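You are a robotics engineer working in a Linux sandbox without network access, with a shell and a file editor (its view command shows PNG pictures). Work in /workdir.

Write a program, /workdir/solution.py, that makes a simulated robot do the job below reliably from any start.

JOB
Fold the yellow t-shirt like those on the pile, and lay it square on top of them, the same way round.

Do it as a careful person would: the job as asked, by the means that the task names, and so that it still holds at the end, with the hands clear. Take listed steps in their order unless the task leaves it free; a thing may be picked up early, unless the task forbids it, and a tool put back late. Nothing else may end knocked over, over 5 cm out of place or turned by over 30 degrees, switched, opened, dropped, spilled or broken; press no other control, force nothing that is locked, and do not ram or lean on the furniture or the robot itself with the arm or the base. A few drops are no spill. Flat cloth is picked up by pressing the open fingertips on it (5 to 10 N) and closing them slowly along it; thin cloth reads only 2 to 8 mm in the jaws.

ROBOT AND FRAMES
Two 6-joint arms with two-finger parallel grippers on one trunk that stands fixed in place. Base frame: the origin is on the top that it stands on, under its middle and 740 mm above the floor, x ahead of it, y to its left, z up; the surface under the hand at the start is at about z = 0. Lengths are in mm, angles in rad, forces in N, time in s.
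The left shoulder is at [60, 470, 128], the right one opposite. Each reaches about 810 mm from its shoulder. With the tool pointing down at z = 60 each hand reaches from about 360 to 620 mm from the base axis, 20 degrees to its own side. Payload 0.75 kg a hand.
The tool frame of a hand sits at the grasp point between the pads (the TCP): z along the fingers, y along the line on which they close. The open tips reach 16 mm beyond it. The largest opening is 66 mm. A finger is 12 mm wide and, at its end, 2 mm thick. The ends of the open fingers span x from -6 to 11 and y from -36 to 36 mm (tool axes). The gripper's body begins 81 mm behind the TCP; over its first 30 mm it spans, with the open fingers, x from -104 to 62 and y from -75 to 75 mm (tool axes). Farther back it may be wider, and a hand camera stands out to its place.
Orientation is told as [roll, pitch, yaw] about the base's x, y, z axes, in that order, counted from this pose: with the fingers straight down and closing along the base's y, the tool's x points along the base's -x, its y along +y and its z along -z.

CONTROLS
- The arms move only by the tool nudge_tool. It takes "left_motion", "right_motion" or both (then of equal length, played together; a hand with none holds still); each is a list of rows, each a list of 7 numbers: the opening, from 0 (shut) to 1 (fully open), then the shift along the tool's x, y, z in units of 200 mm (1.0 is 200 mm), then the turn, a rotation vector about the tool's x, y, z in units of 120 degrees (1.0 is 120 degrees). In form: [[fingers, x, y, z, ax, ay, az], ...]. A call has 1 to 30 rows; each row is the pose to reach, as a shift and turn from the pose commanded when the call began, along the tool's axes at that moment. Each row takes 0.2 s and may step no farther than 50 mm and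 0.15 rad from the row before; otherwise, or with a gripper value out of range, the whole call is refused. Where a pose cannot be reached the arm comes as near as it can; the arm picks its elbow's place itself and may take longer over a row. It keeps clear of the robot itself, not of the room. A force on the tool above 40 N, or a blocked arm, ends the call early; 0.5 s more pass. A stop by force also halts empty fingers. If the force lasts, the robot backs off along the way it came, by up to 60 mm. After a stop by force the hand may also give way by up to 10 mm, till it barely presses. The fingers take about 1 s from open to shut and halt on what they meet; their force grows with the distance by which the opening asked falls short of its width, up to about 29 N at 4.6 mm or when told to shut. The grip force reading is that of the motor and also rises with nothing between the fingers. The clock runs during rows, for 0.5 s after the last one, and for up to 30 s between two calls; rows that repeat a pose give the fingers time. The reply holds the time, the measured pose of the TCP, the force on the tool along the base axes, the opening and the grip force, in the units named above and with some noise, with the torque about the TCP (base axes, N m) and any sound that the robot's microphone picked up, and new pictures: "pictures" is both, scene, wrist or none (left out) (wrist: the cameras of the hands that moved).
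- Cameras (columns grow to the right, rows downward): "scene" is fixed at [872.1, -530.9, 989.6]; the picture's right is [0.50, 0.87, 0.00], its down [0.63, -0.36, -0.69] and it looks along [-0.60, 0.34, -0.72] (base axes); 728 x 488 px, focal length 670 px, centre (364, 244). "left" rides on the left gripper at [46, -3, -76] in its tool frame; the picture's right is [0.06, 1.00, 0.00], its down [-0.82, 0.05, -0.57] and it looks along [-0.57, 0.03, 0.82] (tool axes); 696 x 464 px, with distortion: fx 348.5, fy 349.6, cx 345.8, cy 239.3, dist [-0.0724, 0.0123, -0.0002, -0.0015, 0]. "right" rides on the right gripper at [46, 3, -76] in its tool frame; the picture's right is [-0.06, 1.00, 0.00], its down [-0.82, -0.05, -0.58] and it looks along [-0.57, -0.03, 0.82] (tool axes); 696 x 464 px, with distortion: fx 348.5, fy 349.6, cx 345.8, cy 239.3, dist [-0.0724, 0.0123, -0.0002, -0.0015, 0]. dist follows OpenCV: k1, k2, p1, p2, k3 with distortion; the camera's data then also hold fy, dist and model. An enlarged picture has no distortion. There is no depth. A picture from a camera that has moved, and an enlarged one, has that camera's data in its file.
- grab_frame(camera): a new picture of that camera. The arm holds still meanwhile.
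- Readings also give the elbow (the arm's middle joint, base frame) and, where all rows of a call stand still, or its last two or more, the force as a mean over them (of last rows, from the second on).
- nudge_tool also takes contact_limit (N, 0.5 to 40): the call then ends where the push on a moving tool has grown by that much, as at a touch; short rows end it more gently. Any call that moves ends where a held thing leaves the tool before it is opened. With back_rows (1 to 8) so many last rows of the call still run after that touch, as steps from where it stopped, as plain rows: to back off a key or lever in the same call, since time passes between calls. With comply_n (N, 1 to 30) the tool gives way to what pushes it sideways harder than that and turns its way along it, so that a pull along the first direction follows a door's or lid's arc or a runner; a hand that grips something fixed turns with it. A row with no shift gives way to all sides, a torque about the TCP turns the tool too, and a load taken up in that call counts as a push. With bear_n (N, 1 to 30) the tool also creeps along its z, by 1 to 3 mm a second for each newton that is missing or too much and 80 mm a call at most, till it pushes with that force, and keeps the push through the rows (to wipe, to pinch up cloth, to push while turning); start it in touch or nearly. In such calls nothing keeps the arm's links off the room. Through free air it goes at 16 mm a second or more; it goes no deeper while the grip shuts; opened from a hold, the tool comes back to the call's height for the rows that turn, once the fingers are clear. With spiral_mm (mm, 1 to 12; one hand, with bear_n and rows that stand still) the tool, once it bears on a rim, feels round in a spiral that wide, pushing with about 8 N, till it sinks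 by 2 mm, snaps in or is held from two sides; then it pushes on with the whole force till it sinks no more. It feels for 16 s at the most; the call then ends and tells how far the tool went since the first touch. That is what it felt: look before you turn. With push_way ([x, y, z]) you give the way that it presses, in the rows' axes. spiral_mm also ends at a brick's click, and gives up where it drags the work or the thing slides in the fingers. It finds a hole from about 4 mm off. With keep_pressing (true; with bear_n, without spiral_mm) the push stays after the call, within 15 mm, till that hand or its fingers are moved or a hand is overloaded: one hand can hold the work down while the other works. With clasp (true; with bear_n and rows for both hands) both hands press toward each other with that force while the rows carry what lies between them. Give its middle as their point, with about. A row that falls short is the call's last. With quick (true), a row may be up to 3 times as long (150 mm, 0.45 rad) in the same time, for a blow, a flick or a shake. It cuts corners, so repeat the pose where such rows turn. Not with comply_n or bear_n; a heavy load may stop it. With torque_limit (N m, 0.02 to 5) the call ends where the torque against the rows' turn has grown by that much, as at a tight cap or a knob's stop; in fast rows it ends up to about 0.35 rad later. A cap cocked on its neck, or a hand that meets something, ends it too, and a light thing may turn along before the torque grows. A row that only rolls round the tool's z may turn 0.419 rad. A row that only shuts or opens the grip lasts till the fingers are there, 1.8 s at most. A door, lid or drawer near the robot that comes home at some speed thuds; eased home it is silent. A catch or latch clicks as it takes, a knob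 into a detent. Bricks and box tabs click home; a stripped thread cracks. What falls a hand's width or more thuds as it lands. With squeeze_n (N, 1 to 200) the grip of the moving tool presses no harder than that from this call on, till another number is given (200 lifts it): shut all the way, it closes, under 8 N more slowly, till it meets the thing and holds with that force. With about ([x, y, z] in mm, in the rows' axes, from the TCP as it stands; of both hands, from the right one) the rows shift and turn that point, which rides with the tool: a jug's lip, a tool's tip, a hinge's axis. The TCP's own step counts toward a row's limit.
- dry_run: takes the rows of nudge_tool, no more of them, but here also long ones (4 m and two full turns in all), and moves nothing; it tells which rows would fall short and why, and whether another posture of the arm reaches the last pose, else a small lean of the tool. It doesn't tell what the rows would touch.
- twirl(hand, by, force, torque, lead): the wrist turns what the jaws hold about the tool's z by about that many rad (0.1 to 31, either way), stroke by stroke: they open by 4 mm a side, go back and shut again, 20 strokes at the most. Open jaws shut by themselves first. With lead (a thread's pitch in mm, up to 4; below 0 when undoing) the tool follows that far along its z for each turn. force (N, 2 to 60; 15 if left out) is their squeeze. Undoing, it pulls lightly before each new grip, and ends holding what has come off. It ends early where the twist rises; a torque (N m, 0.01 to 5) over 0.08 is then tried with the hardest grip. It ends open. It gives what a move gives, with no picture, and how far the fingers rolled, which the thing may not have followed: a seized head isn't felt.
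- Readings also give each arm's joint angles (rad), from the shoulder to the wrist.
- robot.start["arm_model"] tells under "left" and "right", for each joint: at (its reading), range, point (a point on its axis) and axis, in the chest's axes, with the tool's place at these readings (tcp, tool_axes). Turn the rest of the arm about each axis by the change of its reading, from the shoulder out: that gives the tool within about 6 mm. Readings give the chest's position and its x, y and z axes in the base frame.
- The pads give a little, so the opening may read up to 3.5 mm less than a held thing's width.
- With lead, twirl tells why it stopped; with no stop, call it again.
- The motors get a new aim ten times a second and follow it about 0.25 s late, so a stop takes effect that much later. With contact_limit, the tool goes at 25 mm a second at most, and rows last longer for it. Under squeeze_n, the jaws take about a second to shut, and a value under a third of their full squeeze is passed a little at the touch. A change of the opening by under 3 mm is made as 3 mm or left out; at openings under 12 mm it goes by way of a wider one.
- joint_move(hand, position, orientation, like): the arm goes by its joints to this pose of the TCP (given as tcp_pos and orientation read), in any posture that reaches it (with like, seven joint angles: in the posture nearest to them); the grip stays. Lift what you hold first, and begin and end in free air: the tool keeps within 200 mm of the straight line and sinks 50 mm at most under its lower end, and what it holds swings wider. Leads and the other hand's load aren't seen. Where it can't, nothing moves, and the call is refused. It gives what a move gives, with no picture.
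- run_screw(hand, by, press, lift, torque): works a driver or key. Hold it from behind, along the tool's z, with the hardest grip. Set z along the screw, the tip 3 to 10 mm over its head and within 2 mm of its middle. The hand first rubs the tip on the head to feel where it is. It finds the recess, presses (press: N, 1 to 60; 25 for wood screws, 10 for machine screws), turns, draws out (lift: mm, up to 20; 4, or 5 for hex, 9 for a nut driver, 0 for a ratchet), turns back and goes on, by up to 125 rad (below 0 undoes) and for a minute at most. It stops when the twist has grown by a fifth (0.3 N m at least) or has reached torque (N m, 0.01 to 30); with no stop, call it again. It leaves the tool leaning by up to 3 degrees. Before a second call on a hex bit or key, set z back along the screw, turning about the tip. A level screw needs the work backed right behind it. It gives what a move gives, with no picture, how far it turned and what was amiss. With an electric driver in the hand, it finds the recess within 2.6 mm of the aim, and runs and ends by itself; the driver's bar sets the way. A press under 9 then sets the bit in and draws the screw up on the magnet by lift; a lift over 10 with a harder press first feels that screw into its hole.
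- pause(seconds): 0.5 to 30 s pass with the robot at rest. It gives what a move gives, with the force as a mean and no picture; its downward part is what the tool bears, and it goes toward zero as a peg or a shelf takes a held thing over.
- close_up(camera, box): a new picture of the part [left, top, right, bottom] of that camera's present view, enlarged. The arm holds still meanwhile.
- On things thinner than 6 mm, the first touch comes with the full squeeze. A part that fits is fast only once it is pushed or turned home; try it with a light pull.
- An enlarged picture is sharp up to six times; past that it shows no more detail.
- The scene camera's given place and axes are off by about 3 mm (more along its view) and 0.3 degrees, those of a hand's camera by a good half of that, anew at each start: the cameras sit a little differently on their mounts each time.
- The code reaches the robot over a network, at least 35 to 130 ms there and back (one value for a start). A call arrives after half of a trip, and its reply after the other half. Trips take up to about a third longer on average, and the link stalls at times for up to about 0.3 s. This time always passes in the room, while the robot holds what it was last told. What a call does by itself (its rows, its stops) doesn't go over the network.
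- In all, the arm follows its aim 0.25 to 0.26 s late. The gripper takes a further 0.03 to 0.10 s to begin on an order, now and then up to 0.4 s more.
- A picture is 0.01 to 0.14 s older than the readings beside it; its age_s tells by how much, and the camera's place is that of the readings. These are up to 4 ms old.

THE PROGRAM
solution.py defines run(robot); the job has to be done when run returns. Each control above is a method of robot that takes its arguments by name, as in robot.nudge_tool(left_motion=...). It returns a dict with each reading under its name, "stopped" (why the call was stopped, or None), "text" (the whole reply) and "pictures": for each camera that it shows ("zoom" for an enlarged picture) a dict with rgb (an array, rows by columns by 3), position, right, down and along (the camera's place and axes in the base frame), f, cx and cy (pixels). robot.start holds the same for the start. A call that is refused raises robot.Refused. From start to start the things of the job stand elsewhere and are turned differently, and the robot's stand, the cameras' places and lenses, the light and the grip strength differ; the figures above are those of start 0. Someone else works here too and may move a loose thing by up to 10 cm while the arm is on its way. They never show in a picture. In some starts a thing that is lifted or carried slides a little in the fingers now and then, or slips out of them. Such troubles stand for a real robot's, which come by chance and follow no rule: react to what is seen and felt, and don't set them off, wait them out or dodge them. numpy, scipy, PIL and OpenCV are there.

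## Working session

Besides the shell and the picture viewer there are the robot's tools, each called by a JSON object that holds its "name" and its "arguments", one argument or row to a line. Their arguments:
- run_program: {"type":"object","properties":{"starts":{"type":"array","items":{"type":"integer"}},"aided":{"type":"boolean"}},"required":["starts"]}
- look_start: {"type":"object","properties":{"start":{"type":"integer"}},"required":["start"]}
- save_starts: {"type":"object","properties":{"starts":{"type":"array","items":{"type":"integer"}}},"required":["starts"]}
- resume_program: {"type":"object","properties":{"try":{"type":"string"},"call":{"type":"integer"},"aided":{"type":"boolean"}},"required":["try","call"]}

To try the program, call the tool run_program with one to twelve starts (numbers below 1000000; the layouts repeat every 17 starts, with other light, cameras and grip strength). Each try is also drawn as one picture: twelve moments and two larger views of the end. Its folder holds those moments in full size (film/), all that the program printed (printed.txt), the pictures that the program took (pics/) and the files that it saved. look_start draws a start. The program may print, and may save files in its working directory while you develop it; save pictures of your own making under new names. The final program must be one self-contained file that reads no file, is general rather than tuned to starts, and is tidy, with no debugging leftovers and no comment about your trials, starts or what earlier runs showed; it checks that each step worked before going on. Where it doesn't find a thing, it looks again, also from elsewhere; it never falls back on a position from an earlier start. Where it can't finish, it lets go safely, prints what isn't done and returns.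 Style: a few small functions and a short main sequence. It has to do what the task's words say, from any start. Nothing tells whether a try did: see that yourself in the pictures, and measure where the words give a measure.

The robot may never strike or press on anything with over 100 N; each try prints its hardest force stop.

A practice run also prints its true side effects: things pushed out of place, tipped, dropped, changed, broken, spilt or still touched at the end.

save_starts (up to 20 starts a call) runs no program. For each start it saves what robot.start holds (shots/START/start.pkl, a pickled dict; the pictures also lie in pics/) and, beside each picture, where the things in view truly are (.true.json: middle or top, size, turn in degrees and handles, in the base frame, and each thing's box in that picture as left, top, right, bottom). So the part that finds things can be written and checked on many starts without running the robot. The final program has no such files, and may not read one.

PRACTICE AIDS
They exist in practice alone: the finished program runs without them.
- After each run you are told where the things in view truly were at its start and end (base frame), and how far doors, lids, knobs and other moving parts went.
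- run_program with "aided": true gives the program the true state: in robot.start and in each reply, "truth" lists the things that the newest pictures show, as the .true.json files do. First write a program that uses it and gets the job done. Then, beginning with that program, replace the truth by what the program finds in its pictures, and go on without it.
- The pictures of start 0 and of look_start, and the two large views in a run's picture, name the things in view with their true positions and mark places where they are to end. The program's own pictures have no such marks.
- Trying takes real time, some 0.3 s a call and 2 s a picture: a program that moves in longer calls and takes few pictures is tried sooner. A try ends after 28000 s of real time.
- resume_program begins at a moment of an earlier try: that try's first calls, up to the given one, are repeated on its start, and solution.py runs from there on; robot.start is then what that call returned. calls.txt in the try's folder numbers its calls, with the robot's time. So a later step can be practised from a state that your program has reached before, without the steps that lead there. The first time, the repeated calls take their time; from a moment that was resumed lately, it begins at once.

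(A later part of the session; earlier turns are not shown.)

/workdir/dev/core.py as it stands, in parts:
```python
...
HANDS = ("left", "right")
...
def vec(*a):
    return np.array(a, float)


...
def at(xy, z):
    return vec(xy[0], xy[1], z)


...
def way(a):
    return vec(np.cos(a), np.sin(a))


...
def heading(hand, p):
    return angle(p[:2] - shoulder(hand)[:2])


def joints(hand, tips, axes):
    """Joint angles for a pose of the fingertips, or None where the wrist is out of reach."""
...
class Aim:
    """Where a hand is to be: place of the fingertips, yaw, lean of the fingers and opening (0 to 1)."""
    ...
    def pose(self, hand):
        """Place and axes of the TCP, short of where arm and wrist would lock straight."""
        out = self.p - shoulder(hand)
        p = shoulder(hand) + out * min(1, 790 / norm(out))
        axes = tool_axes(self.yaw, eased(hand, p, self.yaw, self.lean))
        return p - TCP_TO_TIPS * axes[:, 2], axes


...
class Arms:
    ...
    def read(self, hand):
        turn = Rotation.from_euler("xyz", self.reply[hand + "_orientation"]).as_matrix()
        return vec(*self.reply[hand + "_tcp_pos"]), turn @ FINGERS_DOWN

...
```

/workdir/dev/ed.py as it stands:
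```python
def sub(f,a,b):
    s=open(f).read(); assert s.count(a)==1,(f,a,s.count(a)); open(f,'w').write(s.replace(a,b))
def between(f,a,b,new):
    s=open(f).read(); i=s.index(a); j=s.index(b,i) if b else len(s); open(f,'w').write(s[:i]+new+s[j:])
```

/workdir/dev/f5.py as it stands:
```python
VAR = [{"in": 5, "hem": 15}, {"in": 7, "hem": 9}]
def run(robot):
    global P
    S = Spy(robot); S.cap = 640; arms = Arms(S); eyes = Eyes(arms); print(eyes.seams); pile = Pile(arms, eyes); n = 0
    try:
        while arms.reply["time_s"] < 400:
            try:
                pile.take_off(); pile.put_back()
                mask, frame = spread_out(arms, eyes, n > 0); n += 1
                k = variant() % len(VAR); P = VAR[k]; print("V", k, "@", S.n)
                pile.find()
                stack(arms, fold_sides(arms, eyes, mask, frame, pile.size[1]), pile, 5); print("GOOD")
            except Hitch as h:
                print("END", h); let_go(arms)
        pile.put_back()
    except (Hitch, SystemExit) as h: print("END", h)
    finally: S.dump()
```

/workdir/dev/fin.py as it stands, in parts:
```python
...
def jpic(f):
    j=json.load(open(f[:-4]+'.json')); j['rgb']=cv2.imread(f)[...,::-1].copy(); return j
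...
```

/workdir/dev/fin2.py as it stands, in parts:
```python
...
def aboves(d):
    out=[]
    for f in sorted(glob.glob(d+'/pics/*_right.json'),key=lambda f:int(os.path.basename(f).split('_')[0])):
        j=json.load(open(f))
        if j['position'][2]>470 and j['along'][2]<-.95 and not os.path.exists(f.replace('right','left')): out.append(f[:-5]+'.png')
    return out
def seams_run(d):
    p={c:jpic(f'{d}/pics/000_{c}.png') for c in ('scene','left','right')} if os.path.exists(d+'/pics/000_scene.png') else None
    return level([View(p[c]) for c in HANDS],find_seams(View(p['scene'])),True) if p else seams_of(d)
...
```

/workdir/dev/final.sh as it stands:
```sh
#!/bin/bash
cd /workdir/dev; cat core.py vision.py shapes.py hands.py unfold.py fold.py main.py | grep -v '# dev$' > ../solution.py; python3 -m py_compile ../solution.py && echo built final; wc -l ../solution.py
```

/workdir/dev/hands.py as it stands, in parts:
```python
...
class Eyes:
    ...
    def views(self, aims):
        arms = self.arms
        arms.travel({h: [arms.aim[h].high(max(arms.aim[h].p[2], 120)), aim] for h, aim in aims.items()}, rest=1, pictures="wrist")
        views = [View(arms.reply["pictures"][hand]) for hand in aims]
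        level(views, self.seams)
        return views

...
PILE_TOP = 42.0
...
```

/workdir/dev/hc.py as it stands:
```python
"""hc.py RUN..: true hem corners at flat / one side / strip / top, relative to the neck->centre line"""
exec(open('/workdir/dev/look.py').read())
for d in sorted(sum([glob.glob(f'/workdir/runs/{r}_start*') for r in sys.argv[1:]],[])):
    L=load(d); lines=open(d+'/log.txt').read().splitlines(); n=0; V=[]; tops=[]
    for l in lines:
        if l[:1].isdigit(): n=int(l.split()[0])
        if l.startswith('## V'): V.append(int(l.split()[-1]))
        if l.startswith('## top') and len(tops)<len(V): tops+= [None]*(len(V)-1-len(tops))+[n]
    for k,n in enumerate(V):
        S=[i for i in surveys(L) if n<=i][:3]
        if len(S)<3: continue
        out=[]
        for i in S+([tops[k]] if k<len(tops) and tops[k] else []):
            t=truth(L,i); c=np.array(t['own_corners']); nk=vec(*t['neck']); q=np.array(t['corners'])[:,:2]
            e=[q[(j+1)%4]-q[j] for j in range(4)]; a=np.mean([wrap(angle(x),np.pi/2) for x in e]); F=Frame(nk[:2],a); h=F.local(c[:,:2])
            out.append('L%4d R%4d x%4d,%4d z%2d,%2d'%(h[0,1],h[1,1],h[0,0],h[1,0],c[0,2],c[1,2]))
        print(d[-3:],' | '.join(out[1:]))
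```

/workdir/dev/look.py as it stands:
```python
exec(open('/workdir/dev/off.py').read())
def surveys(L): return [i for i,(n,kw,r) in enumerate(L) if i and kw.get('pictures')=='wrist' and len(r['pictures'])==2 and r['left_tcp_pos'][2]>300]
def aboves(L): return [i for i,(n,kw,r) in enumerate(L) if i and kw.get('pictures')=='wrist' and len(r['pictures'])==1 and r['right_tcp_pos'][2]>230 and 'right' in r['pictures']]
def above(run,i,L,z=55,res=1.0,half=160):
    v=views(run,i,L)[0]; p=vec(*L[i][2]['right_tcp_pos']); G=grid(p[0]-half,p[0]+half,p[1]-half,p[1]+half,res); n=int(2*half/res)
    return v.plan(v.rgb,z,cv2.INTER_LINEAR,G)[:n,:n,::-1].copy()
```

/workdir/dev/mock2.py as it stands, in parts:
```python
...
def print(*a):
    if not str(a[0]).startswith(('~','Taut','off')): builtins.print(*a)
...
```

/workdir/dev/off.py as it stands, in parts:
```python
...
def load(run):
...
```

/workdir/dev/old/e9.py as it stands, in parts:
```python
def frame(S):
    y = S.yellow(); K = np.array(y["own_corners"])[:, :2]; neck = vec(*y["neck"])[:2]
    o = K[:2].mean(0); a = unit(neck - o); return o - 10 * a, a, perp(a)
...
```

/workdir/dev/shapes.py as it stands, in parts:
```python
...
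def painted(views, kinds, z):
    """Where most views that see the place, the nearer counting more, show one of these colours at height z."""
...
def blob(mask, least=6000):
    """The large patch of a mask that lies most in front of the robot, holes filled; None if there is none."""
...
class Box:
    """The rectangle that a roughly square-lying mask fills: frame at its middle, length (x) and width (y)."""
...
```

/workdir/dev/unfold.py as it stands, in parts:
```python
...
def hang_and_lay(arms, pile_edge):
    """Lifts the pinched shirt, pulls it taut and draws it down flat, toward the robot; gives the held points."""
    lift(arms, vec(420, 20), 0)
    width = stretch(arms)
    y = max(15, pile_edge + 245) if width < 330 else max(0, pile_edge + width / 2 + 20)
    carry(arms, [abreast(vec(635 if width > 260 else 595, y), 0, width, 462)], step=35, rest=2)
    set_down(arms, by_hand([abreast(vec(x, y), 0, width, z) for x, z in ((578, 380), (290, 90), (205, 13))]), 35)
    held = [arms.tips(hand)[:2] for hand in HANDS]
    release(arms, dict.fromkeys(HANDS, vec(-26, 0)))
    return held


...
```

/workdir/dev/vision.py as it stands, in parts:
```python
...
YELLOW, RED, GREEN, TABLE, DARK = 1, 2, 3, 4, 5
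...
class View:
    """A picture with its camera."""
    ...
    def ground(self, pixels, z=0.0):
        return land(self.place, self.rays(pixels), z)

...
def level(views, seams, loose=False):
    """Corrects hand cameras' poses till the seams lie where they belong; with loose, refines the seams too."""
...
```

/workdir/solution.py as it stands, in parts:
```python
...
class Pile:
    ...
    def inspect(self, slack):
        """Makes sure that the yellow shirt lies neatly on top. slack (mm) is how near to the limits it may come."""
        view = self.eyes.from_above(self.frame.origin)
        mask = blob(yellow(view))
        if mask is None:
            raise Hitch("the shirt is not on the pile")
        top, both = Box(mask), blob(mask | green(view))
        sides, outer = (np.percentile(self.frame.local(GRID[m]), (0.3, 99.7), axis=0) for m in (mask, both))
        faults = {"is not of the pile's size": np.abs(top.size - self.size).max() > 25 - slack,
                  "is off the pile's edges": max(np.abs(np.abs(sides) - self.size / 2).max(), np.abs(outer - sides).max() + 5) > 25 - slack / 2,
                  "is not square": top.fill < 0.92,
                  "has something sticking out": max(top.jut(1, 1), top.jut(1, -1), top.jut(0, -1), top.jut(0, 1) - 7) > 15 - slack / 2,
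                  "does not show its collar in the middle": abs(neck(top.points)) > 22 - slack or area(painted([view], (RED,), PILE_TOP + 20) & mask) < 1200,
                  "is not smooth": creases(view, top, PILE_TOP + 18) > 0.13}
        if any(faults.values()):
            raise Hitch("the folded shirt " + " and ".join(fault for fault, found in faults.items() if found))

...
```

View /tmp/m.png

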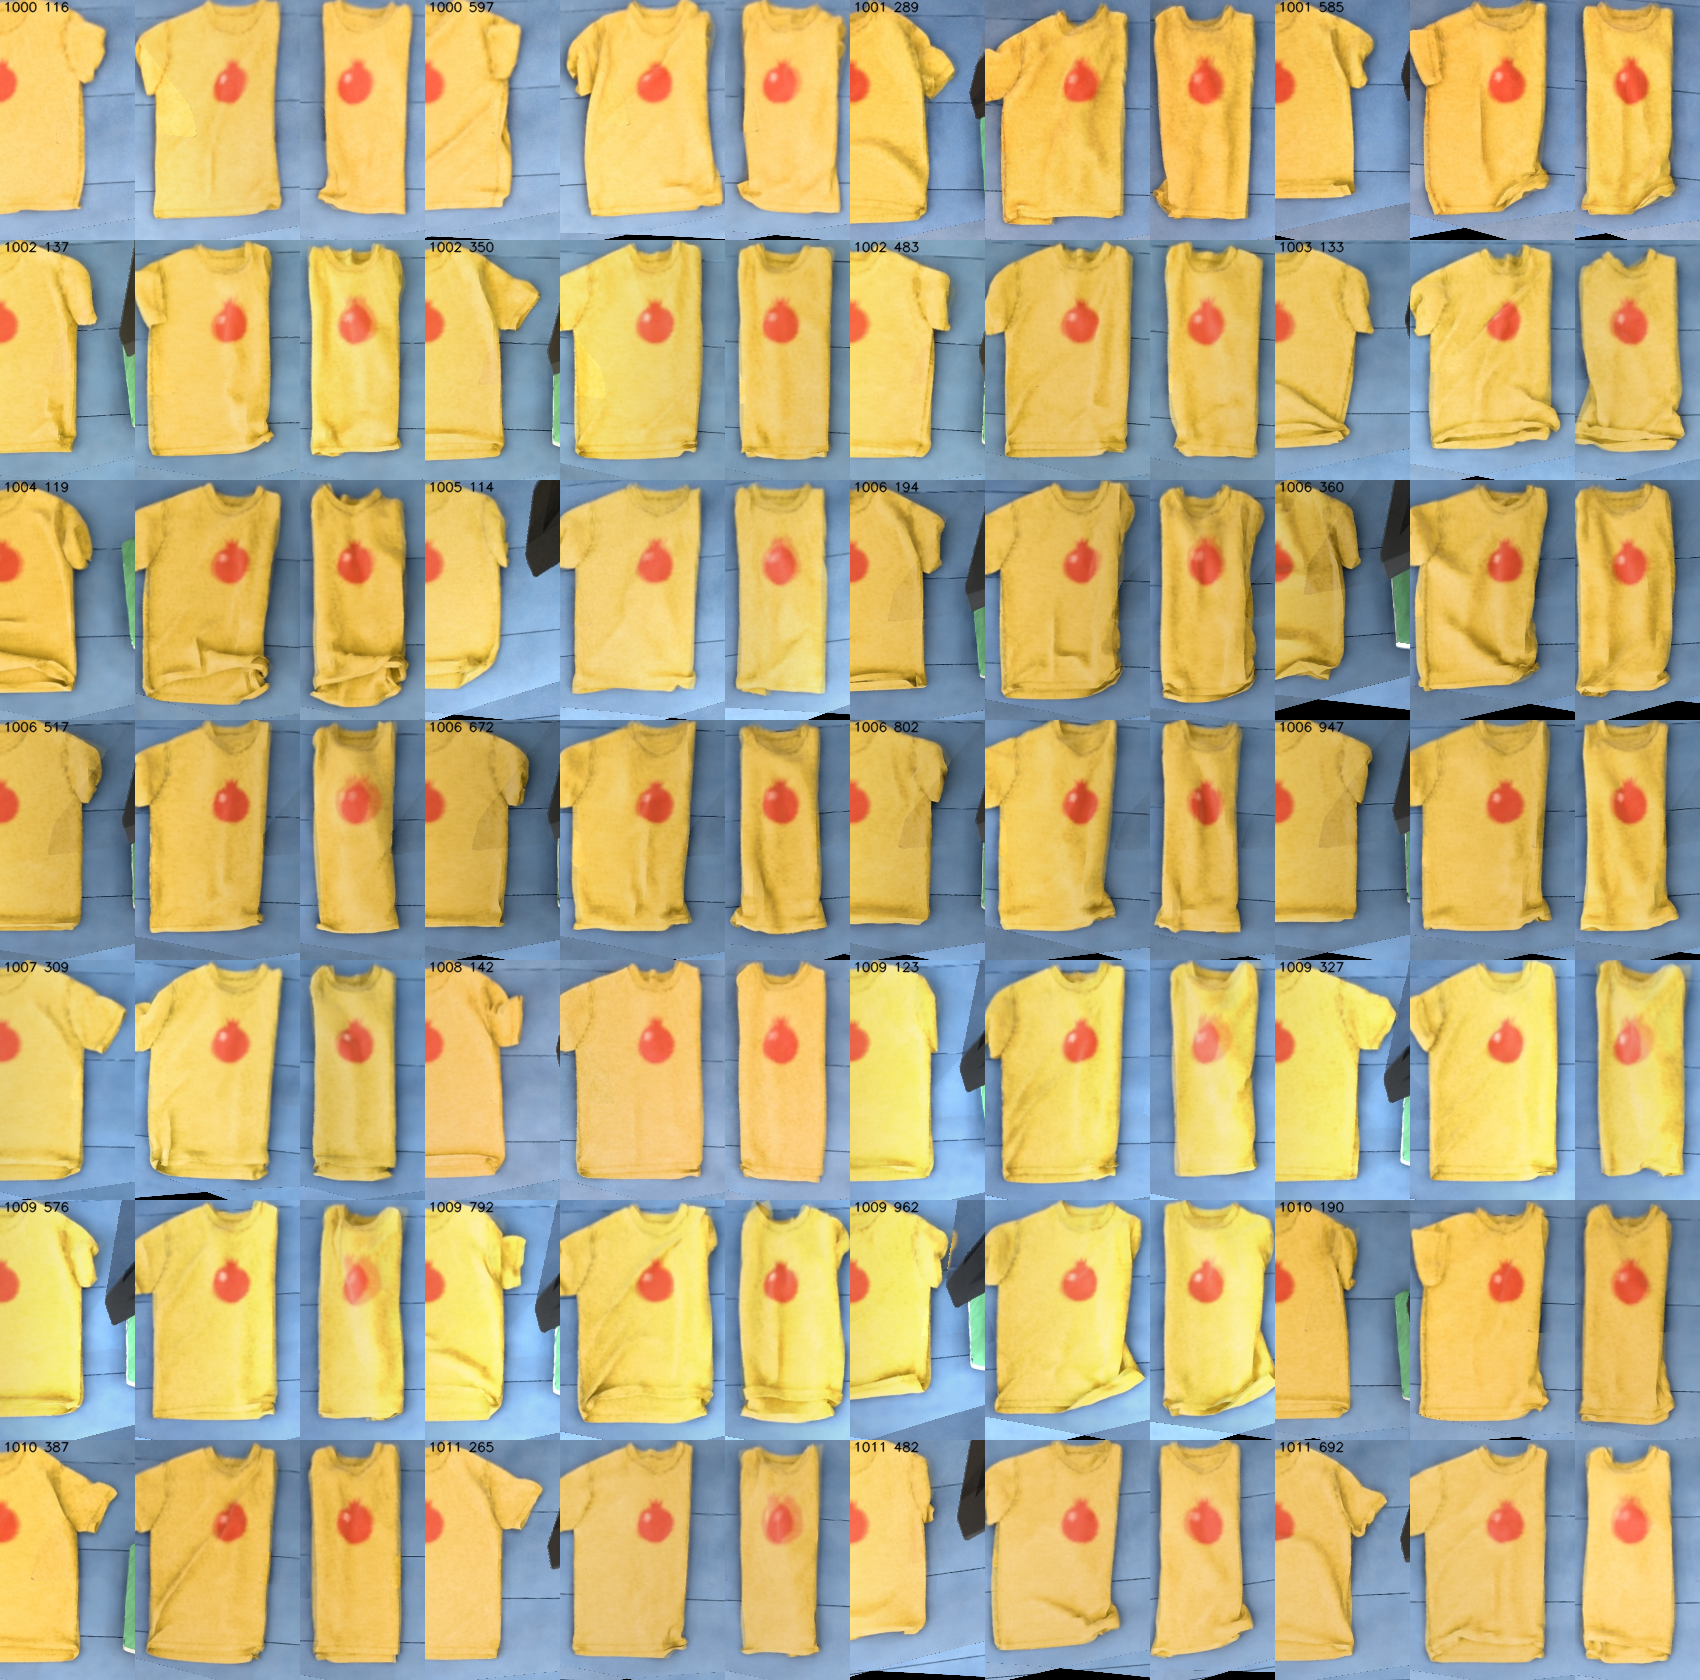

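```bash
cd /workdir/dev; cat > /tmp/e.py <<'EOF'
from ed import *
sub('unfold.py','y = max(15, pile_edge + 245)','y = max(38, pile_edge + 245)')
sub('f5.py','VAR = [{"in": 5, "hem": 15}, {"in": 7, "hem": 9}]','VAR = [dict(hem=dict(right=26, left=17), slack=0), dict(hem=dict(right=17, left=17), slack=1)]')
sub('f5.py','pile.size[1])','pile.size[1], {h: [] for h in HANDS})')
EOF
PYTHONPATH=. python3 /tmp/e.py; rm -rf lock/*; ./b.sh core.py vision.py shapes.py hands.py unfold.py fold.py variant.py dbg.py f5.py; sed -n '/^def tuck_side/,/^def show/p' ../solution.py; sed -n '/^class Eyes/,/^PILE_TOP/p' ../solution.py
cat > /tmp/t.py <<'EOF'
import sys; sys.argv=['x']
exec(open('/workdir/dev/fin5.py').read().rsplit("if __name__",1)[0])
exec(open('/workdir/dev/hands.py').read())
for d in sorted(glob.glob('/workdir/runs/053_start*')):
    v=View(jpic(aboves(d)[-1])); g0=v.ground(v.lens[:2,2],42)[0]; level([v],seams_run(d)); g=v.ground(v.lens[:2,2],42)[0]; b=Box(blob(painted([v],(YELLOW,RED),53))); place=b.frame.origin
    yaw = min(np.pi, heading("right", place - vec(100, 0)) + 2.8); across = way(yaw + np.pi / 2)
    ok=[]
    for s in (-60,0,60):
        a=Aim(at(place+s*across,400),yaw,-.5*way(yaw),1); p,ax=a.pose('right'); q=joints('right',p+16*ax[:,2],ax); ok.append(q.round(2)[[0,3,4,5]].tolist())
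    print(d[-4:],round((place-g0)@across),round((place-g)@across),ok)
EOF
python3 /tmp/t.py
```

```text
built
def tuck_side(arms, mask, frame, own, half, drag):
    """Lifts the shirt by both ends of a line half mm from its middle, and lays it down on the side that hangs from it."""
    other, flip, out = HANDS[own == "left"], vec(1, SIDE[own]), SIDE[own] * frame.axes[1]
    points = frame.local(GRID[mask]) * flip
    top, bottom = (edge(points, 0, half - 5, half + 5, sense) for sense in (1, -1))
    pinch(arms, {own: pinch_aim(own, frame.world(vec(top - 14, half) * flip), frame.turn, 0, 0.45),
                 other: pinch_aim(other, frame.world(vec(bottom + 8, half - P["hem"][own]) * flip), frame.turn + SIDE[own] * 1.5, 0.4, 0.5)}, mask)
    ways = (-10, drag / 2 - 60, drag - 155, drag - 118, drag - 68, drag - 17, drag)
    paths = {}
    for hand, pull, heights in ((own, 3, (45, 125, 172, 134, 80, 28, 14)), (other, -3, (45, 120, 155, 98, 48, 24, 14))):
        start = arms.aim[hand].but(p=at(arms.tips(hand)[:2] + pull * frame.axes[0], 0))
        rolled = start if hand == own else start.but(lean=-0.6 * out)
        if P["slack"] and own == "left" and hand == other: ways, heights = (-10, -57, -132, -108, -66, -22, -7), (40, 102, 130, 90, 46, 24, 14)  # dev
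        paths[hand] = [start.toward(rolled, roll).but(p=at(start.p[:2] + y * out, z))
                       for y, z, roll in zip(ways, heights, (0, 0.5, 1, 1, 0.9, 0.6, 0.6))]
    set_down(arms, paths, 25)
    release(arms, dict.fromkeys(HANDS, vec(0, 0)))


def show(name, box):  # dev
class Eyes:
    """Looks at the table with the hand cameras."""

    def __init__(self, arms):
        self.arms = arms
        pictures = arms.robot.start["pictures"]
        self.seams = level([View(pictures[hand]) for hand in HANDS], find_seams(View(pictures["scene"])), loose=True)
        self.pile_edge = GRID[..., 1].min()
        self.apart = self.squint = 0.0

    def views(self, aims):
        arms = self.arms
        arms.travel({h: [arms.aim[h].high(max(arms.aim[h].p[2], 120)), aim] for h, aim in aims.items()}, rest=1, pictures="wrist")
        views = [View(arms.reply["pictures"][hand]) for hand in aims]
        level(views, self.seams)
        return views

    def shirt(self, folded=False):
        """The shirt's mask; also notes where its print shows and where the pile begins."""
        z = 8.0 if folded else 4.0
        for x, y, spread in ((200, 0, 200), (260, 120, 230), (260, -150, 230)):
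            views = self.views({h: Aim(vec(x, y + spread * SIDE[h], 395), -0.25 * SIDE[h], (-0.15, 0), 1.0) for h in HANDS})
            mask = blob(painted(views, (YELLOW, RED), z), OPENED)
            if mask is not None and not folded:
                self.apart = disagreement(views, mask, z)
                print("~apart", self.apart)  # dev
            for hand, view in zip(HANDS, views):
                view.place[1] -= SIDE[hand] * self.apart / 2
            mask, pile = blob(painted(views, (YELLOW, RED), z)), blob(painted(views, (GREEN,), PILE_TOP - 14))
            if pile is not None:
                self.pile_edge = np.percentile(GRID[pile][:, 1], 99) + 10
            if mask is not None:
                red = painted(views, (RED,), z) & mask
                self.print_shows = area(red) > 1200
                self.chest = np.median(GRID[red if self.print_shows else mask], axis=0)
                return mask
        raise Hitch("the yellow shirt is not to be seen")

    def from_above(self, place):
        """The right hand's view down on that place, with the place in the middle between the fingers."""
        self.arms.park("left")
        yaw = min(np.pi, heading("right", place - vec(100, 0)) + 2.8)
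        across = way(yaw + np.pi / 2)
        for _ in range(2):
            view = self.views({"right": Aim(at(place + self.squint * across, 400), yaw, -0.5 * way(yaw), 1.0)})[0]
            aside = (place - view.ground(view.lens[:2, 2], PILE_TOP)[0]) @ across
            print("~aside", round(aside), round(self.squint))  # dev
            if abs(aside) < 20:
                break
            self.squint = np.clip(self.squint + aside, -60, 60)
        return view


# ---------------------------------------------------------------- handling cloth

PILE_TOP = 42.0
1000 18 11 [[0.39, -0.4, 1.79, -2.39], [0.16, -0.31, 1.76, -2.59], [-0.21, -0.15, 1.72, -2.89]]
1001 11 -2 [[0.85, -0.38, 1.76, -2.43], [0.66, -0.3, 1.72, -2.59], [0.39, -0.19, 1.68, -2.81]]
1002 14 10 [[0.9, -0.39, 1.77, -2.39], [0.7, -0.32, 1.74, -2.56], [0.41, -0.19, 1.7, -2.8]]
1003 16 -5 [[0.36, -0.39, 1.78, -2.41], [0.13, -0.3, 1.74, -2.6], [-0.21, -0.15, 1.71, -2.89]]
1004 16 13 [[0.86, -0.38, 1.78, -2.43], [0.72, -0.32, 1.72, -2.54], [0.52, -0.24, 1.67, -2.7]]
1005 14 36 [[0.44, -0.38, 1.78, -2.43], [0.19, -0.28, 1.74, -2.64], [-0.18, -0.12, 1.71, -2.94]]
1006 19 33 [[0.91, -0.4, 1.78, -2.38], [0.72, -0.33, 1.74, -2.54], [0.45, -0.21, 1.7, -2.77]]
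1007 15 6 [[0.69, -0.31, 1.72, -2.56], [0.44, -0.21, 1.68, -2.77], [0.12, -0.06, 1.66, -3.04]]
1008 15 -1 [[0.4, -0.37, 1.76, -2.44], [0.16, -0.28, 1.73, -2.64], [-0.18, -0.12, 1.7, -2.93]]
1009 22 53 [[0.92, -0.4, 1.78, -2.37], [0.73, -0.33, 1.74, -2.54], [0.44, -0.21, 1.71, -2.78]]
1010 12 21 [[0.94, -0.41, 1.79, -2.36], [0.76, -0.34, 1.75, -2.51], [0.5, -0.23, 1.71, -2.73]]
1011 17 49 [[0.39, -0.34, 1.73, -2.51], [0.17, -0.25, 1.69, -2.7], [-0.13, -0.11, 1.66, -2.95]]
```

```bash
cd /workdir/dev; cat > /tmp/e.py <<'EOF'
from ed import *
between('hands.py','''        yaw = min(np.pi, heading("right", place - vec(100, 0)) + 2.8)''','''            print("~aside"''','''        for _ in range(2):
            spot = place + vec(0, self.squint)
            yaw = min(np.pi, heading("right", spot - vec(100, 0)) + 2.9)
            view = self.views({"right": Aim(at(spot, 400), yaw, -0.5 * way(yaw), 1.0)})[0]
            aside = (view.ground(view.lens[:2, 2], PILE_TOP)[0] - place) @ way(yaw + np.pi / 2)
''')
EOF
PYTHONPATH=. python3 /tmp/e.py; cat > /tmp/t.py <<'EOF'
exec(open('/workdir/dev/off.py').read())
d=pickle.load(open('/workdir/shots/9/start.pkl','rb')); m=d['arm_model']['right']; print([j['range'] for j in (m['joints'] if isinstance(m,dict) and 'joints' in m else m)] if 1 else m)
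for x in (280,320,370,460):
  for y in (-620,-550,-490,-440,-385,-330,-200,-40):
    spot=vec(x,y); yaw = min(np.pi, heading("right", spot - vec(100, 0)) + 2.9)
    a=Aim(at(spot,400),yaw,-.5*way(yaw),1); p,ax=a.pose('right'); q=joints('right',p+16*ax[:,2],ax); print(x,y,round(np.degrees(yaw)),q.round(2).tolist(),end=' | ' if y!=-40 and y!=-440 else '\n')
EOF
python3 /tmp/t.py;  ./b.sh core.py vision.py shapes.py hands.py unfold.py fold.py variant.py dbg.py f5.py
```

```text
builtTraceback (most recent call last):
  File "/tmp/t.py", line 2, in <module>
    d=pickle.load(open('/workdir/shots/9/start.pkl','rb')); m=d['arm_model']['right']; print([j['range'] for j in (m['joints'] if isinstance(m,dict) and 'joints' in m else m)] if 1 else m)
                                                                                              ~^^^^^^^^^
TypeError: string indices must be integers, not 'str'
```

```bash
cd /workdir/dev; sed -i 's/; print(\[j\[.range.*$/; print(str(m)[:1400])/' /tmp/t.py; python3 /tmp/t.py
```

```text
{'at': [1.05924, 0.3365, 0.0, 0.96901, 0.00052, 1.85214, 1.05313], 'range': [[-3.05433, 3.05433], [-1.81514, 1.22173], [0.0, 0.0], [0.03491, 3.10669], [-3.05433, 3.05433], [-1.8326, 2.19911], [-3.05433, 3.05433]], 'point': [[60.0, -470.0, -48.0], [60.0, -470.0, 0.0], [60.0, -470.0, 0.0], [136.0, -334.6, 263.5], [230.5, -166.3, 316.0], [277.8, -82.2, 342.2], [276.9, -83.6, 237.4]], 'axis': [[0.0, 0.0, 1.0], [-0.8719, 0.4896, 0.0], [0.0, 0.0, 0.0], [-0.8719, 0.4896, 0.0], [0.4725, 0.8415, 0.2621], [-0.872, 0.4895, 0.0005], [-0.0083, -0.0137, -0.9999]], 'slides': [False, False, False, False, False, False, False], 'tcp': [276.2, -84.9, 142.4], 'tool_axes': [[-1.0, -0.0053, 0.0076], [-0.0054, 0.9999, -0.0137], [-0.0075, -0.0137, -0.9999]]}
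280 -620 115 [-0.31, -0.42, 1.41, -0.37, 1.78, -2.46] | 280 -550 132 [-0.02, -0.52, 1.48, -0.36, 1.8, -2.49] | 280 -490 157 [0.17, -0.58, 1.52, -0.27, 1.77, -2.68] | 280 -440 180 [0.25, -0.6, 1.53, -0.12, 1.73, -2.94]
280 -385 180 [0.63, -0.53, 1.49, -0.29, 1.76, -2.63] | 280 -330 180 [0.88, -0.43, 1.42, -0.39, 1.79, -2.42] | 280 -200 180 [1.16, -0.07, 1.08, -0.48, 1.88, -2.18] | 280 -40 180 [1.32, 0.24, 0.77, -0.52, 1.63, -1.99]
320 -620 123 [-0.3, -0.33, 1.35, -0.32, 1.72, -2.56] | 320 -550 140 [-0.07, -0.43, 1.42, -0.29, 1.73, -2.61] | 320 -490 159 [0.1, -0.48, 1.46, -0.22, 1.71, -2.75] | 320 -440 177 [0.22, -0.49, 1.46, -0.13, 1.68, -2.91]
320 -385 180 [0.5, -0.44, 1.43, -0.23, 1.7, -2.73] | 320 -330 180 [0.73, -0.34, 1.36, -0.33, 1.73, -2.53] | 320 -200 180 [1.05, -0.0, 1.0, -0.45, 1.84, -2.28] | 320 -40 180 [1.24, 0.25, 0.78, -0.52, 1.55, -2.04]
370 -620 131 [-0.29, -0.21, 1.23, -0.27, 1.68, -2.65] | 370 -550 145 [-0.09, -0.29, 1.31, -0.24, 1.67, -2.71] | 370 -490 161 [0.07, -0.33, 1.35, -0.19, 1.66, -2.8] | 370 -440 174 [0.19, -0.34, 1.35, -0.14, 1.65, -2.89]
370 -385 180 [0.39, -0.3, 1.32, -0.18, 1.65, -2.81] | 370 -330 180 [0.6, -0.22, 1.24, -0.27, 1.69, -2.64] | 370 -200 180 [0.92, 0.11, 0.86, -0.41, 1.83, -2.4] | 370 -40 180 [1.14, 0.28, 0.77, -0.5, 1.43, -2.1]
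460 -620 140 [-0.25, 0.08, 0.9, -0.21, 1.7, -2.77] | 460 -550 151 [-0.1, -0.01, 1.01, -0.19, 1.67, -2.8] | 460 -490 162 [0.04, -0.04, 1.05, -0.16, 1.65, -2.85] | 460 -440 172 [0.15, -0.04, 1.06, -0.14, 1.65, -2.9]
460 -385 180 [0.28, -0.02, 1.02, -0.13, 1.65, -2.91] | 460 -330 180 [0.44, 0.06, 0.93, -0.21, 1.69, -2.77] | 460 -200 180 [0.75, 0.21, 0.77, -0.35, 1.61, -2.51] | 460 -40 180 [0.98, 0.35, 0.77, -0.48, 1.17, -2.18]
```

```bash
cd /workdir/dev; sed -i 's/heading("right", spot - vec(100, 0)) + 2.9)/heading("right", spot - vec(100, 0)) + 2.85)/; s/Aim(at(spot, 400), yaw/Aim(at(spot, 420), yaw/' hands.py; sed -i 's/+ 2.9)/+ 2.85)/; s/spot,400/spot,420/; s/; print(str(m).*$//' /tmp/t.py; python3 /tmp/t.py | cut -c1-230; ./b.sh core.py vision.py shapes.py hands.py unfold.py fold.py variant.py dbg.py f5.py
```

```text
280 -620 112 [-0.29, -0.36, 1.29, -0.4, 1.86, -2.43] | 280 -550 130 [-0.0, -0.46, 1.36, -0.4, 1.88, -2.46] | 280 -490 154 [0.2, -0.53, 1.41, -0.31, 1.85, -2.63] | 280 -440 177 [0.29, -0.55, 1.42, -0.16, 1.8, -2.88]
280 -385 180 [0.63, -0.49, 1.38, -0.3, 1.83, -2.65] | 280 -330 180 [0.88, -0.38, 1.31, -0.39, 1.86, -2.45] | 280 -200 180 [1.16, -0.02, 0.94, -0.5, 1.96, -2.23] | 280 -40 180 [1.33, 0.21, 0.77, -0.53, 1.59, -1.98]
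320 -620 120 [-0.28, -0.28, 1.22, -0.35, 1.81, -2.53] | 320 -550 137 [-0.05, -0.38, 1.3, -0.33, 1.81, -2.58] | 320 -490 156 [0.13, -0.43, 1.34, -0.26, 1.79, -2.71] | 320 -440 174 [0.26, -0.44, 1.35, -0.17, 1.76, -2.85]
320 -385 180 [0.5, -0.4, 1.32, -0.24, 1.77, -2.74] | 320 -330 180 [0.73, -0.3, 1.24, -0.33, 1.8, -2.56] | 320 -200 180 [1.05, 0.05, 0.85, -0.46, 1.93, -2.33] | 320 -40 180 [1.25, 0.23, 0.77, -0.53, 1.51, -2.04]
370 -620 128 [-0.27, -0.16, 1.1, -0.3, 1.78, -2.62] | 370 -550 142 [-0.07, -0.24, 1.19, -0.27, 1.76, -2.67] | 370 -490 158 [0.09, -0.29, 1.23, -0.22, 1.74, -2.76] | 370 -440 171 [0.22, -0.29, 1.23, -0.17, 1.73, -2.85]
370 -385 180 [0.39, -0.26, 1.2, -0.19, 1.73, -2.82] | 370 -330 180 [0.6, -0.18, 1.12, -0.28, 1.76, -2.66] | 370 -200 180 [0.92, 0.12, 0.77, -0.42, 1.85, -2.42] | 370 -40 180 [1.14, 0.26, 0.77, -0.51, 1.39, -2.1]
460 -620 137 [-0.24, 0.12, 0.77, -0.25, 1.77, -2.73] | 460 -550 148 [-0.08, 0.06, 0.85, -0.22, 1.78, -2.77] | 460 -490 159 [0.05, 0.02, 0.9, -0.2, 1.76, -2.81] | 460 -440 169 [0.17, 0.01, 0.9, -0.17, 1.75, -2.86]
460 -385 179 [0.28, 0.04, 0.87, -0.14, 1.75, -2.9] | 460 -330 180 [0.44, 0.11, 0.77, -0.21, 1.78, -2.79] | 460 -200 180 [0.75, 0.18, 0.78, -0.35, 1.56, -2.5] | 460 -40 180 [0.98, 0.32, 0.77, -0.49, 1.13, -2.17]
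built
```

{"name": "run_program", "arguments": {
  "starts": [1100,1101,1102,1103,1104,1105,1106,1107,1108,1109,1110,1111],
  "aided": true
}}

```text
start 1100: the program ran to its end; ended at 548 s after 204 calls; force stops 0; side effects: none; picture: runs/054_start1100/film.png
truly, at the start (base frame, mm): yellow t-shirt middle [381.0, -156.0, 22.0], its own corners (two of the hem, then the upper outer ends) [[336.0, -189.0, 3.0], [384.0, -149.0, 2.0], [425.0, -210.0, 1.0], [314.0, -52.0, 2.0]], the middle of its top edge [419.0, -112.0, 2.0], 22% lying open; folded green t-shirt middle [371.0, -485.0, 31.0], turned -89.0 degrees; folded white t-shirt middle [370.0, -493.0, 10.0], turned -91.0 degrees
truly, at the end (base frame, mm): yellow t-shirt middle [362.0, -484.0, 58.0], its own corners (two of the hem, then the upper outer ends) [[416.0, -464.0, 64.0], [389.0, -542.0, 50.0], [410.0, -509.0, 42.0], [425.0, -500.0, 43.0]], the middle of its top edge [476.0, -480.0, 43.0], 28% lying open; folded green t-shirt middle [369.0, -488.0, 31.0], turned -92.0 degrees; folded white t-shirt middle [372.0, -482.0, 10.0], turned -90.0 degrees

start 1101: the program ran to its end; ended at 642 s after 255 calls; force stops 0; side effects: tee pile was pushed out of place; picture: runs/054_start1101/film.png
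truly, at the start (base frame, mm): yellow t-shirt middle [367.0, -168.0, 22.0], its own corners (two of the hem, then the upper outer ends) [[326.0, -206.0, 3.0], [369.0, -161.0, 2.0], [417.0, -217.0, 1.0], [289.0, -73.0, 2.0]], the middle of its top edge [399.0, -121.0, 2.0], 21% lying open; folded green t-shirt middle [321.0, -485.0, 31.0], turned -89.0 degrees; folded white t-shirt middle [320.0, -493.0, 10.0], turned -91.0 degrees
truly, at the end (base frame, mm): yellow t-shirt middle [391.0, 5.0, 7.0], its own corners (two of the hem, then the upper outer ends) [[169.0, -8.0, 2.0], [172.0, -54.0, 2.0], [497.0, 52.0, 4.0], [522.0, -21.0, 5.0]], the middle of its top edge [579.0, 26.0, 2.0], 51% lying open; folded green t-shirt middle [322.0, -207.0, 31.0], turned -90.0 degrees; folded white t-shirt middle [322.0, -212.0, 10.0], turned -90.0 degrees

start 1102: the program ran to its end; ended at 641 s after 246 calls; force stops 0; side effects: child tee is still touched; picture: runs/054_start1102/film.png
truly, at the start (base frame, mm): yellow t-shirt middle [329.0, -153.0, 22.0], its own corners (two of the hem, then the upper outer ends) [[278.0, -175.0, 3.0], [334.0, -148.0, 2.0], [360.0, -216.0, 1.0], [289.0, -37.0, 2.0]], the middle of its top edge [376.0, -120.0, 2.0], 22% lying open; folded green t-shirt middle [321.0, -485.0, 31.0], turned -89.0 degrees; folded white t-shirt middle [320.0, -493.0, 10.0], turned -91.0 degrees
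truly, at the end (base frame, mm): yellow t-shirt middle [394.0, 23.0, 6.0], its own corners (two of the hem, then the upper outer ends) [[166.0, 130.0, 16.0], [174.0, -57.0, 3.0], [504.0, 46.0, 1.0], [514.0, 176.0, 12.0]], the middle of its top edge [576.0, 15.0, 4.0], 68% lying open; folded white t-shirt middle [324.0, -487.0, 10.0], turned -91.0 degrees; folded green t-shirt middle [322.0, -488.0, 31.0], turned -91.0 degrees

start 1103: the program ran to its end; ended at 644 s after 249 calls; force stops 0; side effects: none; picture: runs/054_start1103/film.png
truly, at the start (base frame, mm): yellow t-shirt middle [313.0, 64.0, 22.0], its own corners (two of the hem, then the upper outer ends) [[261.0, 43.0, 3.0], [318.0, 69.0, 2.0], [342.0, 0.0, 1.0], [276.0, 181.0, 2.0]], the middle of its top edge [361.0, 96.0, 2.0], 22% lying open; folded green t-shirt middle [321.0, -335.0, 31.0], turned -89.0 degrees; folded white t-shirt middle [320.0, -343.0, 10.0], turned -91.0 degrees
truly, at the end (base frame, mm): yellow t-shirt middle [401.0, 22.0, 8.0], its own corners (two of the hem, then the upper outer ends) [[191.0, 185.0, 7.0], [186.0, -93.0, 2.0], [450.0, -133.0, 8.0], [521.0, 191.0, 4.0]], the middle of its top edge [595.0, 17.0, 2.0], 84% lying open; folded green t-shirt middle [329.0, -339.0, 31.0], turned -87.0 degrees; folded white t-shirt middle [331.0, -338.0, 10.0], turned -88.0 degrees

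start 1104: the program ran to its end; ended at 598 s after 230 calls; force stops 0; side effects: none; picture: runs/054_start1104/film.png
truly, at the start (base frame, mm): yellow t-shirt middle [386.0, -5.0, 22.0], its own corners (two of the hem, then the upper outer ends) [[334.0, -25.0, 3.0], [391.0, 0.0, 2.0], [415.0, -69.0, 1.0], [350.0, 112.0, 2.0]], the middle of its top edge [434.0, 27.0, 2.0], 22% lying open; folded green t-shirt middle [321.0, -335.0, 31.0], turned -89.0 degrees; folded white t-shirt middle [320.0, -343.0, 10.0], turned -91.0 degrees
truly, at the end (base frame, mm): yellow t-shirt middle [298.0, -343.0, 58.0], its own corners (two of the hem, then the upper outer ends) [[370.0, -297.0, 48.0], [334.0, -377.0, 50.0], [373.0, -337.0, 43.0], [369.0, -394.0, 48.0]], the middle of its top edge [413.0, -356.0, 43.0], 29% lying open; folded green t-shirt middle [310.0, -342.0, 31.0], turned -93.0 degrees; folded white t-shirt middle [313.0, -345.0, 10.0], turned -93.0 degrees

start 1105: the program ran to its end; ended at 625 s after 243 calls; force stops 0; side effects: none; picture: runs/054_start1105/film.png
truly, at the start (base frame, mm): yellow t-shirt middle [262.0, -155.0, 22.0], its own corners (two of the hem, then the upper outer ends) [[236.0, -204.0, 3.0], [261.0, -148.0, 2.0], [325.0, -184.0, 1.0], [156.0, -91.0, 2.0]], the middle of its top edge [276.0, -99.0, 2.0], 22% lying open; folded green t-shirt middle [321.0, -485.0, 31.0], turned -89.0 degrees; folded white t-shirt middle [320.0, -493.0, 10.0], turned -91.0 degrees
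truly, at the end (base frame, mm): yellow t-shirt middle [317.0, -483.0, 59.0], its own corners (two of the hem, then the upper outer ends) [[371.0, -408.0, 53.0], [356.0, -520.0, 65.0], [347.0, -476.0, 43.0], [362.0, -459.0, 54.0]], the middle of its top edge [422.0, -481.0, 43.0], 26% lying open; folded green t-shirt middle [336.0, -490.0, 31.0], turned -87.0 degrees; folded white t-shirt middle [337.0, -490.0, 10.0], turned -88.0 degrees

start 1106: the program ran to its end; ended at 425 s after 173 calls; force stops 0; side effects: none; picture: runs/054_start1106/film.png
truly, at the start (base frame, mm): yellow t-shirt middle [349.0, 70.0, 22.0], its own corners (two of the hem, then the upper outer ends) [[330.0, 18.0, 3.0], [348.0, 77.0, 2.0], [416.0, 49.0, 1.0], [237.0, 121.0, 2.0]], the middle of its top edge [357.0, 127.0, 2.0], 22% lying open; folded green t-shirt middle [371.0, -285.0, 31.0], turned -89.0 degrees; folded white t-shirt middle [370.0, -293.0, 10.0], turned -91.0 degrees
truly, at the end (base frame, mm): yellow t-shirt middle [363.0, -286.0, 56.0], its own corners (two of the hem, then the upper outer ends) [[384.0, -250.0, 67.0], [401.0, -370.0, 43.0], [431.0, -333.0, 43.0], [409.0, -288.0, 43.0]], the middle of its top edge [486.0, -246.0, 41.0], 32% lying open; folded green t-shirt middle [367.0, -288.0, 31.0], turned -91.0 degrees; folded white t-shirt middle [367.0, -290.0, 10.0], turned -91.0 degrees

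start 1107: the program ran to its end; ended at 640 s after 252 calls; force stops 0; side effects: tee pile was pushed out of place; picture: runs/054_start1107/film.png
truly, at the start (base frame, mm): yellow t-shirt middle [309.0, -148.0, 22.0], its own corners (two of the hem, then the upper outer ends) [[260.0, -174.0, 3.0], [313.0, -142.0, 2.0], [346.0, -208.0, 1.0], [258.0, -36.0, 2.0]], the middle of its top edge [353.0, -110.0, 2.0], 22% lying open; folded green t-shirt middle [321.0, -485.0, 31.0], turned -89.0 degrees; folded white t-shirt middle [320.0, -493.0, 10.0], turned -91.0 degrees
truly, at the end (base frame, mm): yellow t-shirt middle [328.0, -246.0, 58.0], its own corners (two of the hem, then the upper outer ends) [[379.0, -212.0, 43.0], [370.0, -318.0, 46.0], [384.0, -267.0, 47.0], [405.0, -237.0, 44.0]], the middle of its top edge [446.0, -254.0, 43.0], 31% lying open; folded green t-shirt middle [334.0, -236.0, 31.0], turned -90.0 degrees; folded white t-shirt middle [335.0, -240.0, 10.0], turned -90.0 degrees

start 1108: the program ran to its end; ended at 643 s after 241 calls; force stops 0; side effects: tee pile was pushed out of place; picture: runs/054_start1108/film.png
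truly, at the start (base frame, mm): yellow t-shirt middle [286.0, -7.0, 22.0], its own corners (two of the hem, then the upper outer ends) [[253.0, -51.0, 3.0], [287.0, 0.0, 2.0], [344.0, -47.0, 1.0], [194.0, 74.0, 2.0]], the middle of its top edge [310.0, 45.0, 2.0], 22% lying open; folded green t-shirt middle [321.0, -335.0, 31.0], turned -89.0 degrees; folded white t-shirt middle [320.0, -343.0, 10.0], turned -91.0 degrees; wicker basket middle [590.0, 530.0, 35.0], turned -6.0 degrees
truly, at the end (base frame, mm): yellow t-shirt middle [407.0, -23.0, 9.0], its own corners (two of the hem, then the upper outer ends) [[205.0, 30.0, 1.0], [245.0, -78.0, 1.0], [530.0, -21.0, 3.0], [521.0, -44.0, 6.0]], the middle of its top edge [586.0, -16.0, 12.0], 48% lying open; folded green t-shirt middle [325.0, -224.0, 31.0], turned -90.0 degrees; folded white t-shirt middle [326.0, -229.0, 10.0], turned -90.0 degrees

start 1109: the program ran to its end; ended at 640 s after 248 calls; force stops 0; side effects: none; picture: runs/054_start1109/film.png
truly, at the start (base frame, mm): yellow t-shirt middle [271.0, -46.0, 22.0], its own corners (two of the hem, then the upper outer ends) [[220.0, -70.0, 3.0], [275.0, -40.0, 2.0], [304.0, -108.0, 1.0], [227.0, 69.0, 2.0]], the middle of its top edge [317.0, -11.0, 2.0], 22% lying open; folded green t-shirt middle [321.0, -385.0, 31.0], turned -89.0 degrees; folded white t-shirt middle [320.0, -393.0, 10.0], turned -91.0 degrees
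truly, at the end (base frame, mm): yellow t-shirt middle [393.0, 39.0, 6.0], its own corners (two of the hem, then the upper outer ends) [[197.0, 171.0, 12.0], [193.0, -114.0, 19.0], [518.0, -160.0, 12.0], [535.0, 214.0, 25.0]], the middle of its top edge [586.0, 38.0, 2.0], 86% lying open; folded green t-shirt middle [330.0, -383.0, 31.0], turned -91.0 degrees; folded white t-shirt middle [329.0, -384.0, 10.0], turned -91.0 degrees

start 1110: the program ran to its end; ended at 642 s after 240 calls; force stops 0; side effects: none; picture: runs/054_start1110/film.png
truly, at the start (base frame, mm): yellow t-shirt middle [363.0, -119.0, 22.0], its own corners (two of the hem, then the upper outer ends) [[333.0, -166.0, 3.0], [363.0, -112.0, 2.0], [424.0, -153.0, 1.0], [264.0, -46.0, 2.0]], the middle of its top edge [383.0, -64.0, 2.0], 22% lying open; folded green t-shirt middle [321.0, -485.0, 31.0], turned -89.0 degrees; folded white t-shirt middle [320.0, -493.0, 10.0], turned -91.0 degrees
truly, at the end (base frame, mm): yellow t-shirt middle [411.0, 35.0, 5.0], its own corners (two of the hem, then the upper outer ends) [[183.0, 184.0, 17.0], [195.0, -128.0, 8.0], [535.0, -170.0, 10.0], [516.0, 206.0, 1.0]], the middle of its top edge [606.0, 35.0, 2.0], 92% lying open; folded green t-shirt middle [325.0, -493.0, 31.0], turned -89.0 degrees; folded white t-shirt middle [328.0, -494.0, 10.0], turned -90.0 degrees

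start 1111: the program ran to its end; ended at 642 s after 250 calls; force stops 0; side effects: child tee is still touched; picture: runs/054_start1111/film.png
truly, at the start (base frame, mm): yellow t-shirt middle [347.0, 53.0, 22.0], its own corners (two of the hem, then the upper outer ends) [[308.0, 13.0, 3.0], [349.0, 60.0, 2.0], [400.0, 7.0, 1.0], [266.0, 145.0, 2.0]], the middle of its top edge [378.0, 102.0, 2.0], 22% lying open; folded green t-shirt middle [321.0, -335.0, 31.0], turned -89.0 degrees; folded white t-shirt middle [320.0, -343.0, 10.0], turned -91.0 degrees
truly, at the end (base frame, mm): yellow t-shirt middle [312.0, -2.0, 6.0], its own corners (two of the hem, then the upper outer ends) [[521.0, 152.0, 2.0], [523.0, -133.0, 2.0], [225.0, -230.0, 15.0], [158.0, 164.0, 17.0]], the middle of its top edge [248.0, -7.0, 6.0], 79% lying open; folded white t-shirt middle [314.0, -338.0, 10.0], turned -96.0 degrees; wicker basket middle [590.0, 530.0, 35.0], turned -6.0 degrees
```

```bash
cd /workdir; python3 dev/hc.py 054 > /tmp/hc.txt & rm -f /tmp/m.png; python3 dev/topm.py 054; wait; cat /tmp/hc.txt; for d in runs/054_start*; do echo -n "${d: -4}: "; grep -E '^## (V|END|GOOD|Trying|~excess)' $d/log.txt | sed 's/^## //; s/np.float64//g; s/the folded shirt//' | sed -E 's/([0-9]\.[0-9])[0-9]+/\1/g' | cut -c1-70 | tr '\n' '|'; echo; done
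```

```text
100 L 201 R  19 x-384,-399 z14, 2 | L  43 R -44 x-364,-392 z 1, 2 | L  11 R -67 x -62, -82 z65,50
101 L 189 R  17 x-396,-402 z16, 2 | L  -1 R -53 x-405,-409 z 2, 2 | L   9 R -94 x -58, -79 z47,50
101 L 185 R  11 x-403,-408 z 4, 2 | L  14 R -31 x-411,-413 z 2, 2
102 L 190 R  -3 x-407,-405 z 2, 2 | L -17 R -57 x-419,-419 z 2, 2 | L  14 R -28 x -70, -73 z43,43
103 L 163 R -56 x-364,-361 z 9, 2 | L  48 R -74 x-347,-367 z 2, 2 | L  34 R -64 x -69, -99 z59,63
104 L 179 R  39 x-392,-385 z11, 3 | L  30 R -18 x-402,-388 z 3, 4 | L  54 R -38 x -70, -61 z59,51
104 L 190 R  15 x-366,-395 z23, 6 | L  60 R -41 x-319,-394 z 3, 7 | L  50 R -35 x -52, -73 z49,50
105 L 172 R  -5 x-392,-407 z18, 3 | L  34 R -33 x-395,-402 z 2, 2 | L  48 R -44 x -45, -40 z46,45
105 L 180 R -15 x-330,-343 z12, 1 | L  40 R -68 x-308,-341 z 2, 1 | L  75 R -33 x -44, -67 z53,65
106 L 221 R -37 x-333,-360 z14,21 | L  16 R-137 x-357,-337 z 2,18 | L  -3 R-123 x-101, -84 z67,43
107 L 150 R  24 x-385,-370 z 9, 5 | L  36 R -27 x-375,-350 z 2, 9 | L  67 R -56 x -58, -95 z52,43
107 L 220 R   6 x-377,-380 z 3, 2 | L   2 R -49 x-391,-392 z 7, 2 | L  37 R -68 x -69, -71 z43,46
108 L 195 R   5 x-394,-392 z 6, 2 | L  48 R -31 x-398,-384 z 2, 2 | L  56 R -88 x -50, -73 z46,46
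108 L 219 R   4 x-359,-337 z12, 1 | L  55 R -53 x-379,-342 z 1, 1
109 L 188 R   6 x-394,-406 z14, 2 | L  -3 R -49 x-408,-402 z 7, 2 | L  82 R -10 x -93, -64 z43,56
110 L 166 R  32 x-417,-412 z15, 7 | L   6 R -11 x-403,-402 z 2, 2 | L  31 R -35 x -72, -76 z49,50
111 L 182 R -17 x-393,-413 z 2, 2 | L  12 R -62 x-411,-406 z 3, 2 | L  60 R -65 x -58, -60 z59,51
1100: Trying again: stopped in row 1 (left hand): the held thing left the to|V 1 @ 150|~excess {'left': [(-2.5)], 'right': [(-3.9)]}|GOOD|
1101: V 0 @ 85|~excess {'left': [(8.9)], 'right': [(11.5)]}|END  is not of the pile's size|V 0 @ 226|~excess {'left': [(2.7)], 'right': [(11.2)]}|END |
1102: V 1 @ 86|~excess {'left': [(-7.1)], 'right': [(14.0)]}|GOOD|Trying again: the cloth slipped from a hand|V 1 @ 237|END |
1103: Trying again: stopped in row 4 (right hand): the held thing left the t|V 1 @ 108|~excess {'left': [(-2.9)], 'right': [(-0.0)]}|END  is not smooth|V 0 @ 246|END |
1104: V 0 @ 67|~excess {'left': [(-5.6)], 'right': [(-8.5)]}|END  has something sticking out and is not smooth|V 1 @ 178|~excess {'left': [(-7.1)], 'right': [(11.6)]}|GOOD|
1105: V 1 @ 61|~excess {'left': [(-2.9)], 'right': [(-7.0)]}|END  has something sticking out and is not smooth|V 0 @ 189|~excess {'left': [(-6.6)], 'right': [(-12.0)]}|END  has something sticking out|
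1106: Trying again: stopped in row 11 (right hand): the held thing left the |V 0 @ 116|~excess {'left': [(-10.5)], 'right': [(14.0)]}|END  has something sticking out and does not show its collar in the mi|
1107: Trying again: the cloth is no longer where it was seen|V 0 @ 65|~excess {'left': [(5.8)], 'right': [(14.0)]}|END  is not smooth|V 0 @ 207|~excess {'left': [(3.8)], 'right': [(7.1)]}|END  is not smooth|END |
1108: V 1 @ 71|~excess {'left': [(0.4)], 'right': [(0.8)]}|GOOD|V 1 @ 211|~excess {'left': [(-4.7)], 'right': [(14.0)]}|END |
1109: V 0 @ 100|~excess {'left': [(-11.7)], 'right': [(0.5)]}|END  is not smooth|END |
1110: Trying again: the cloth slipped from a hand|V 0 @ 70|~excess {'left': [(-0.9)], 'right': [(4.7)]}|GOOD|V 1 @ 238|END |
1111: V 1 @ 102|~excess {'left': [(-6.6)], 'right': [(14.0)]}|END  has something sticking out|END |
```

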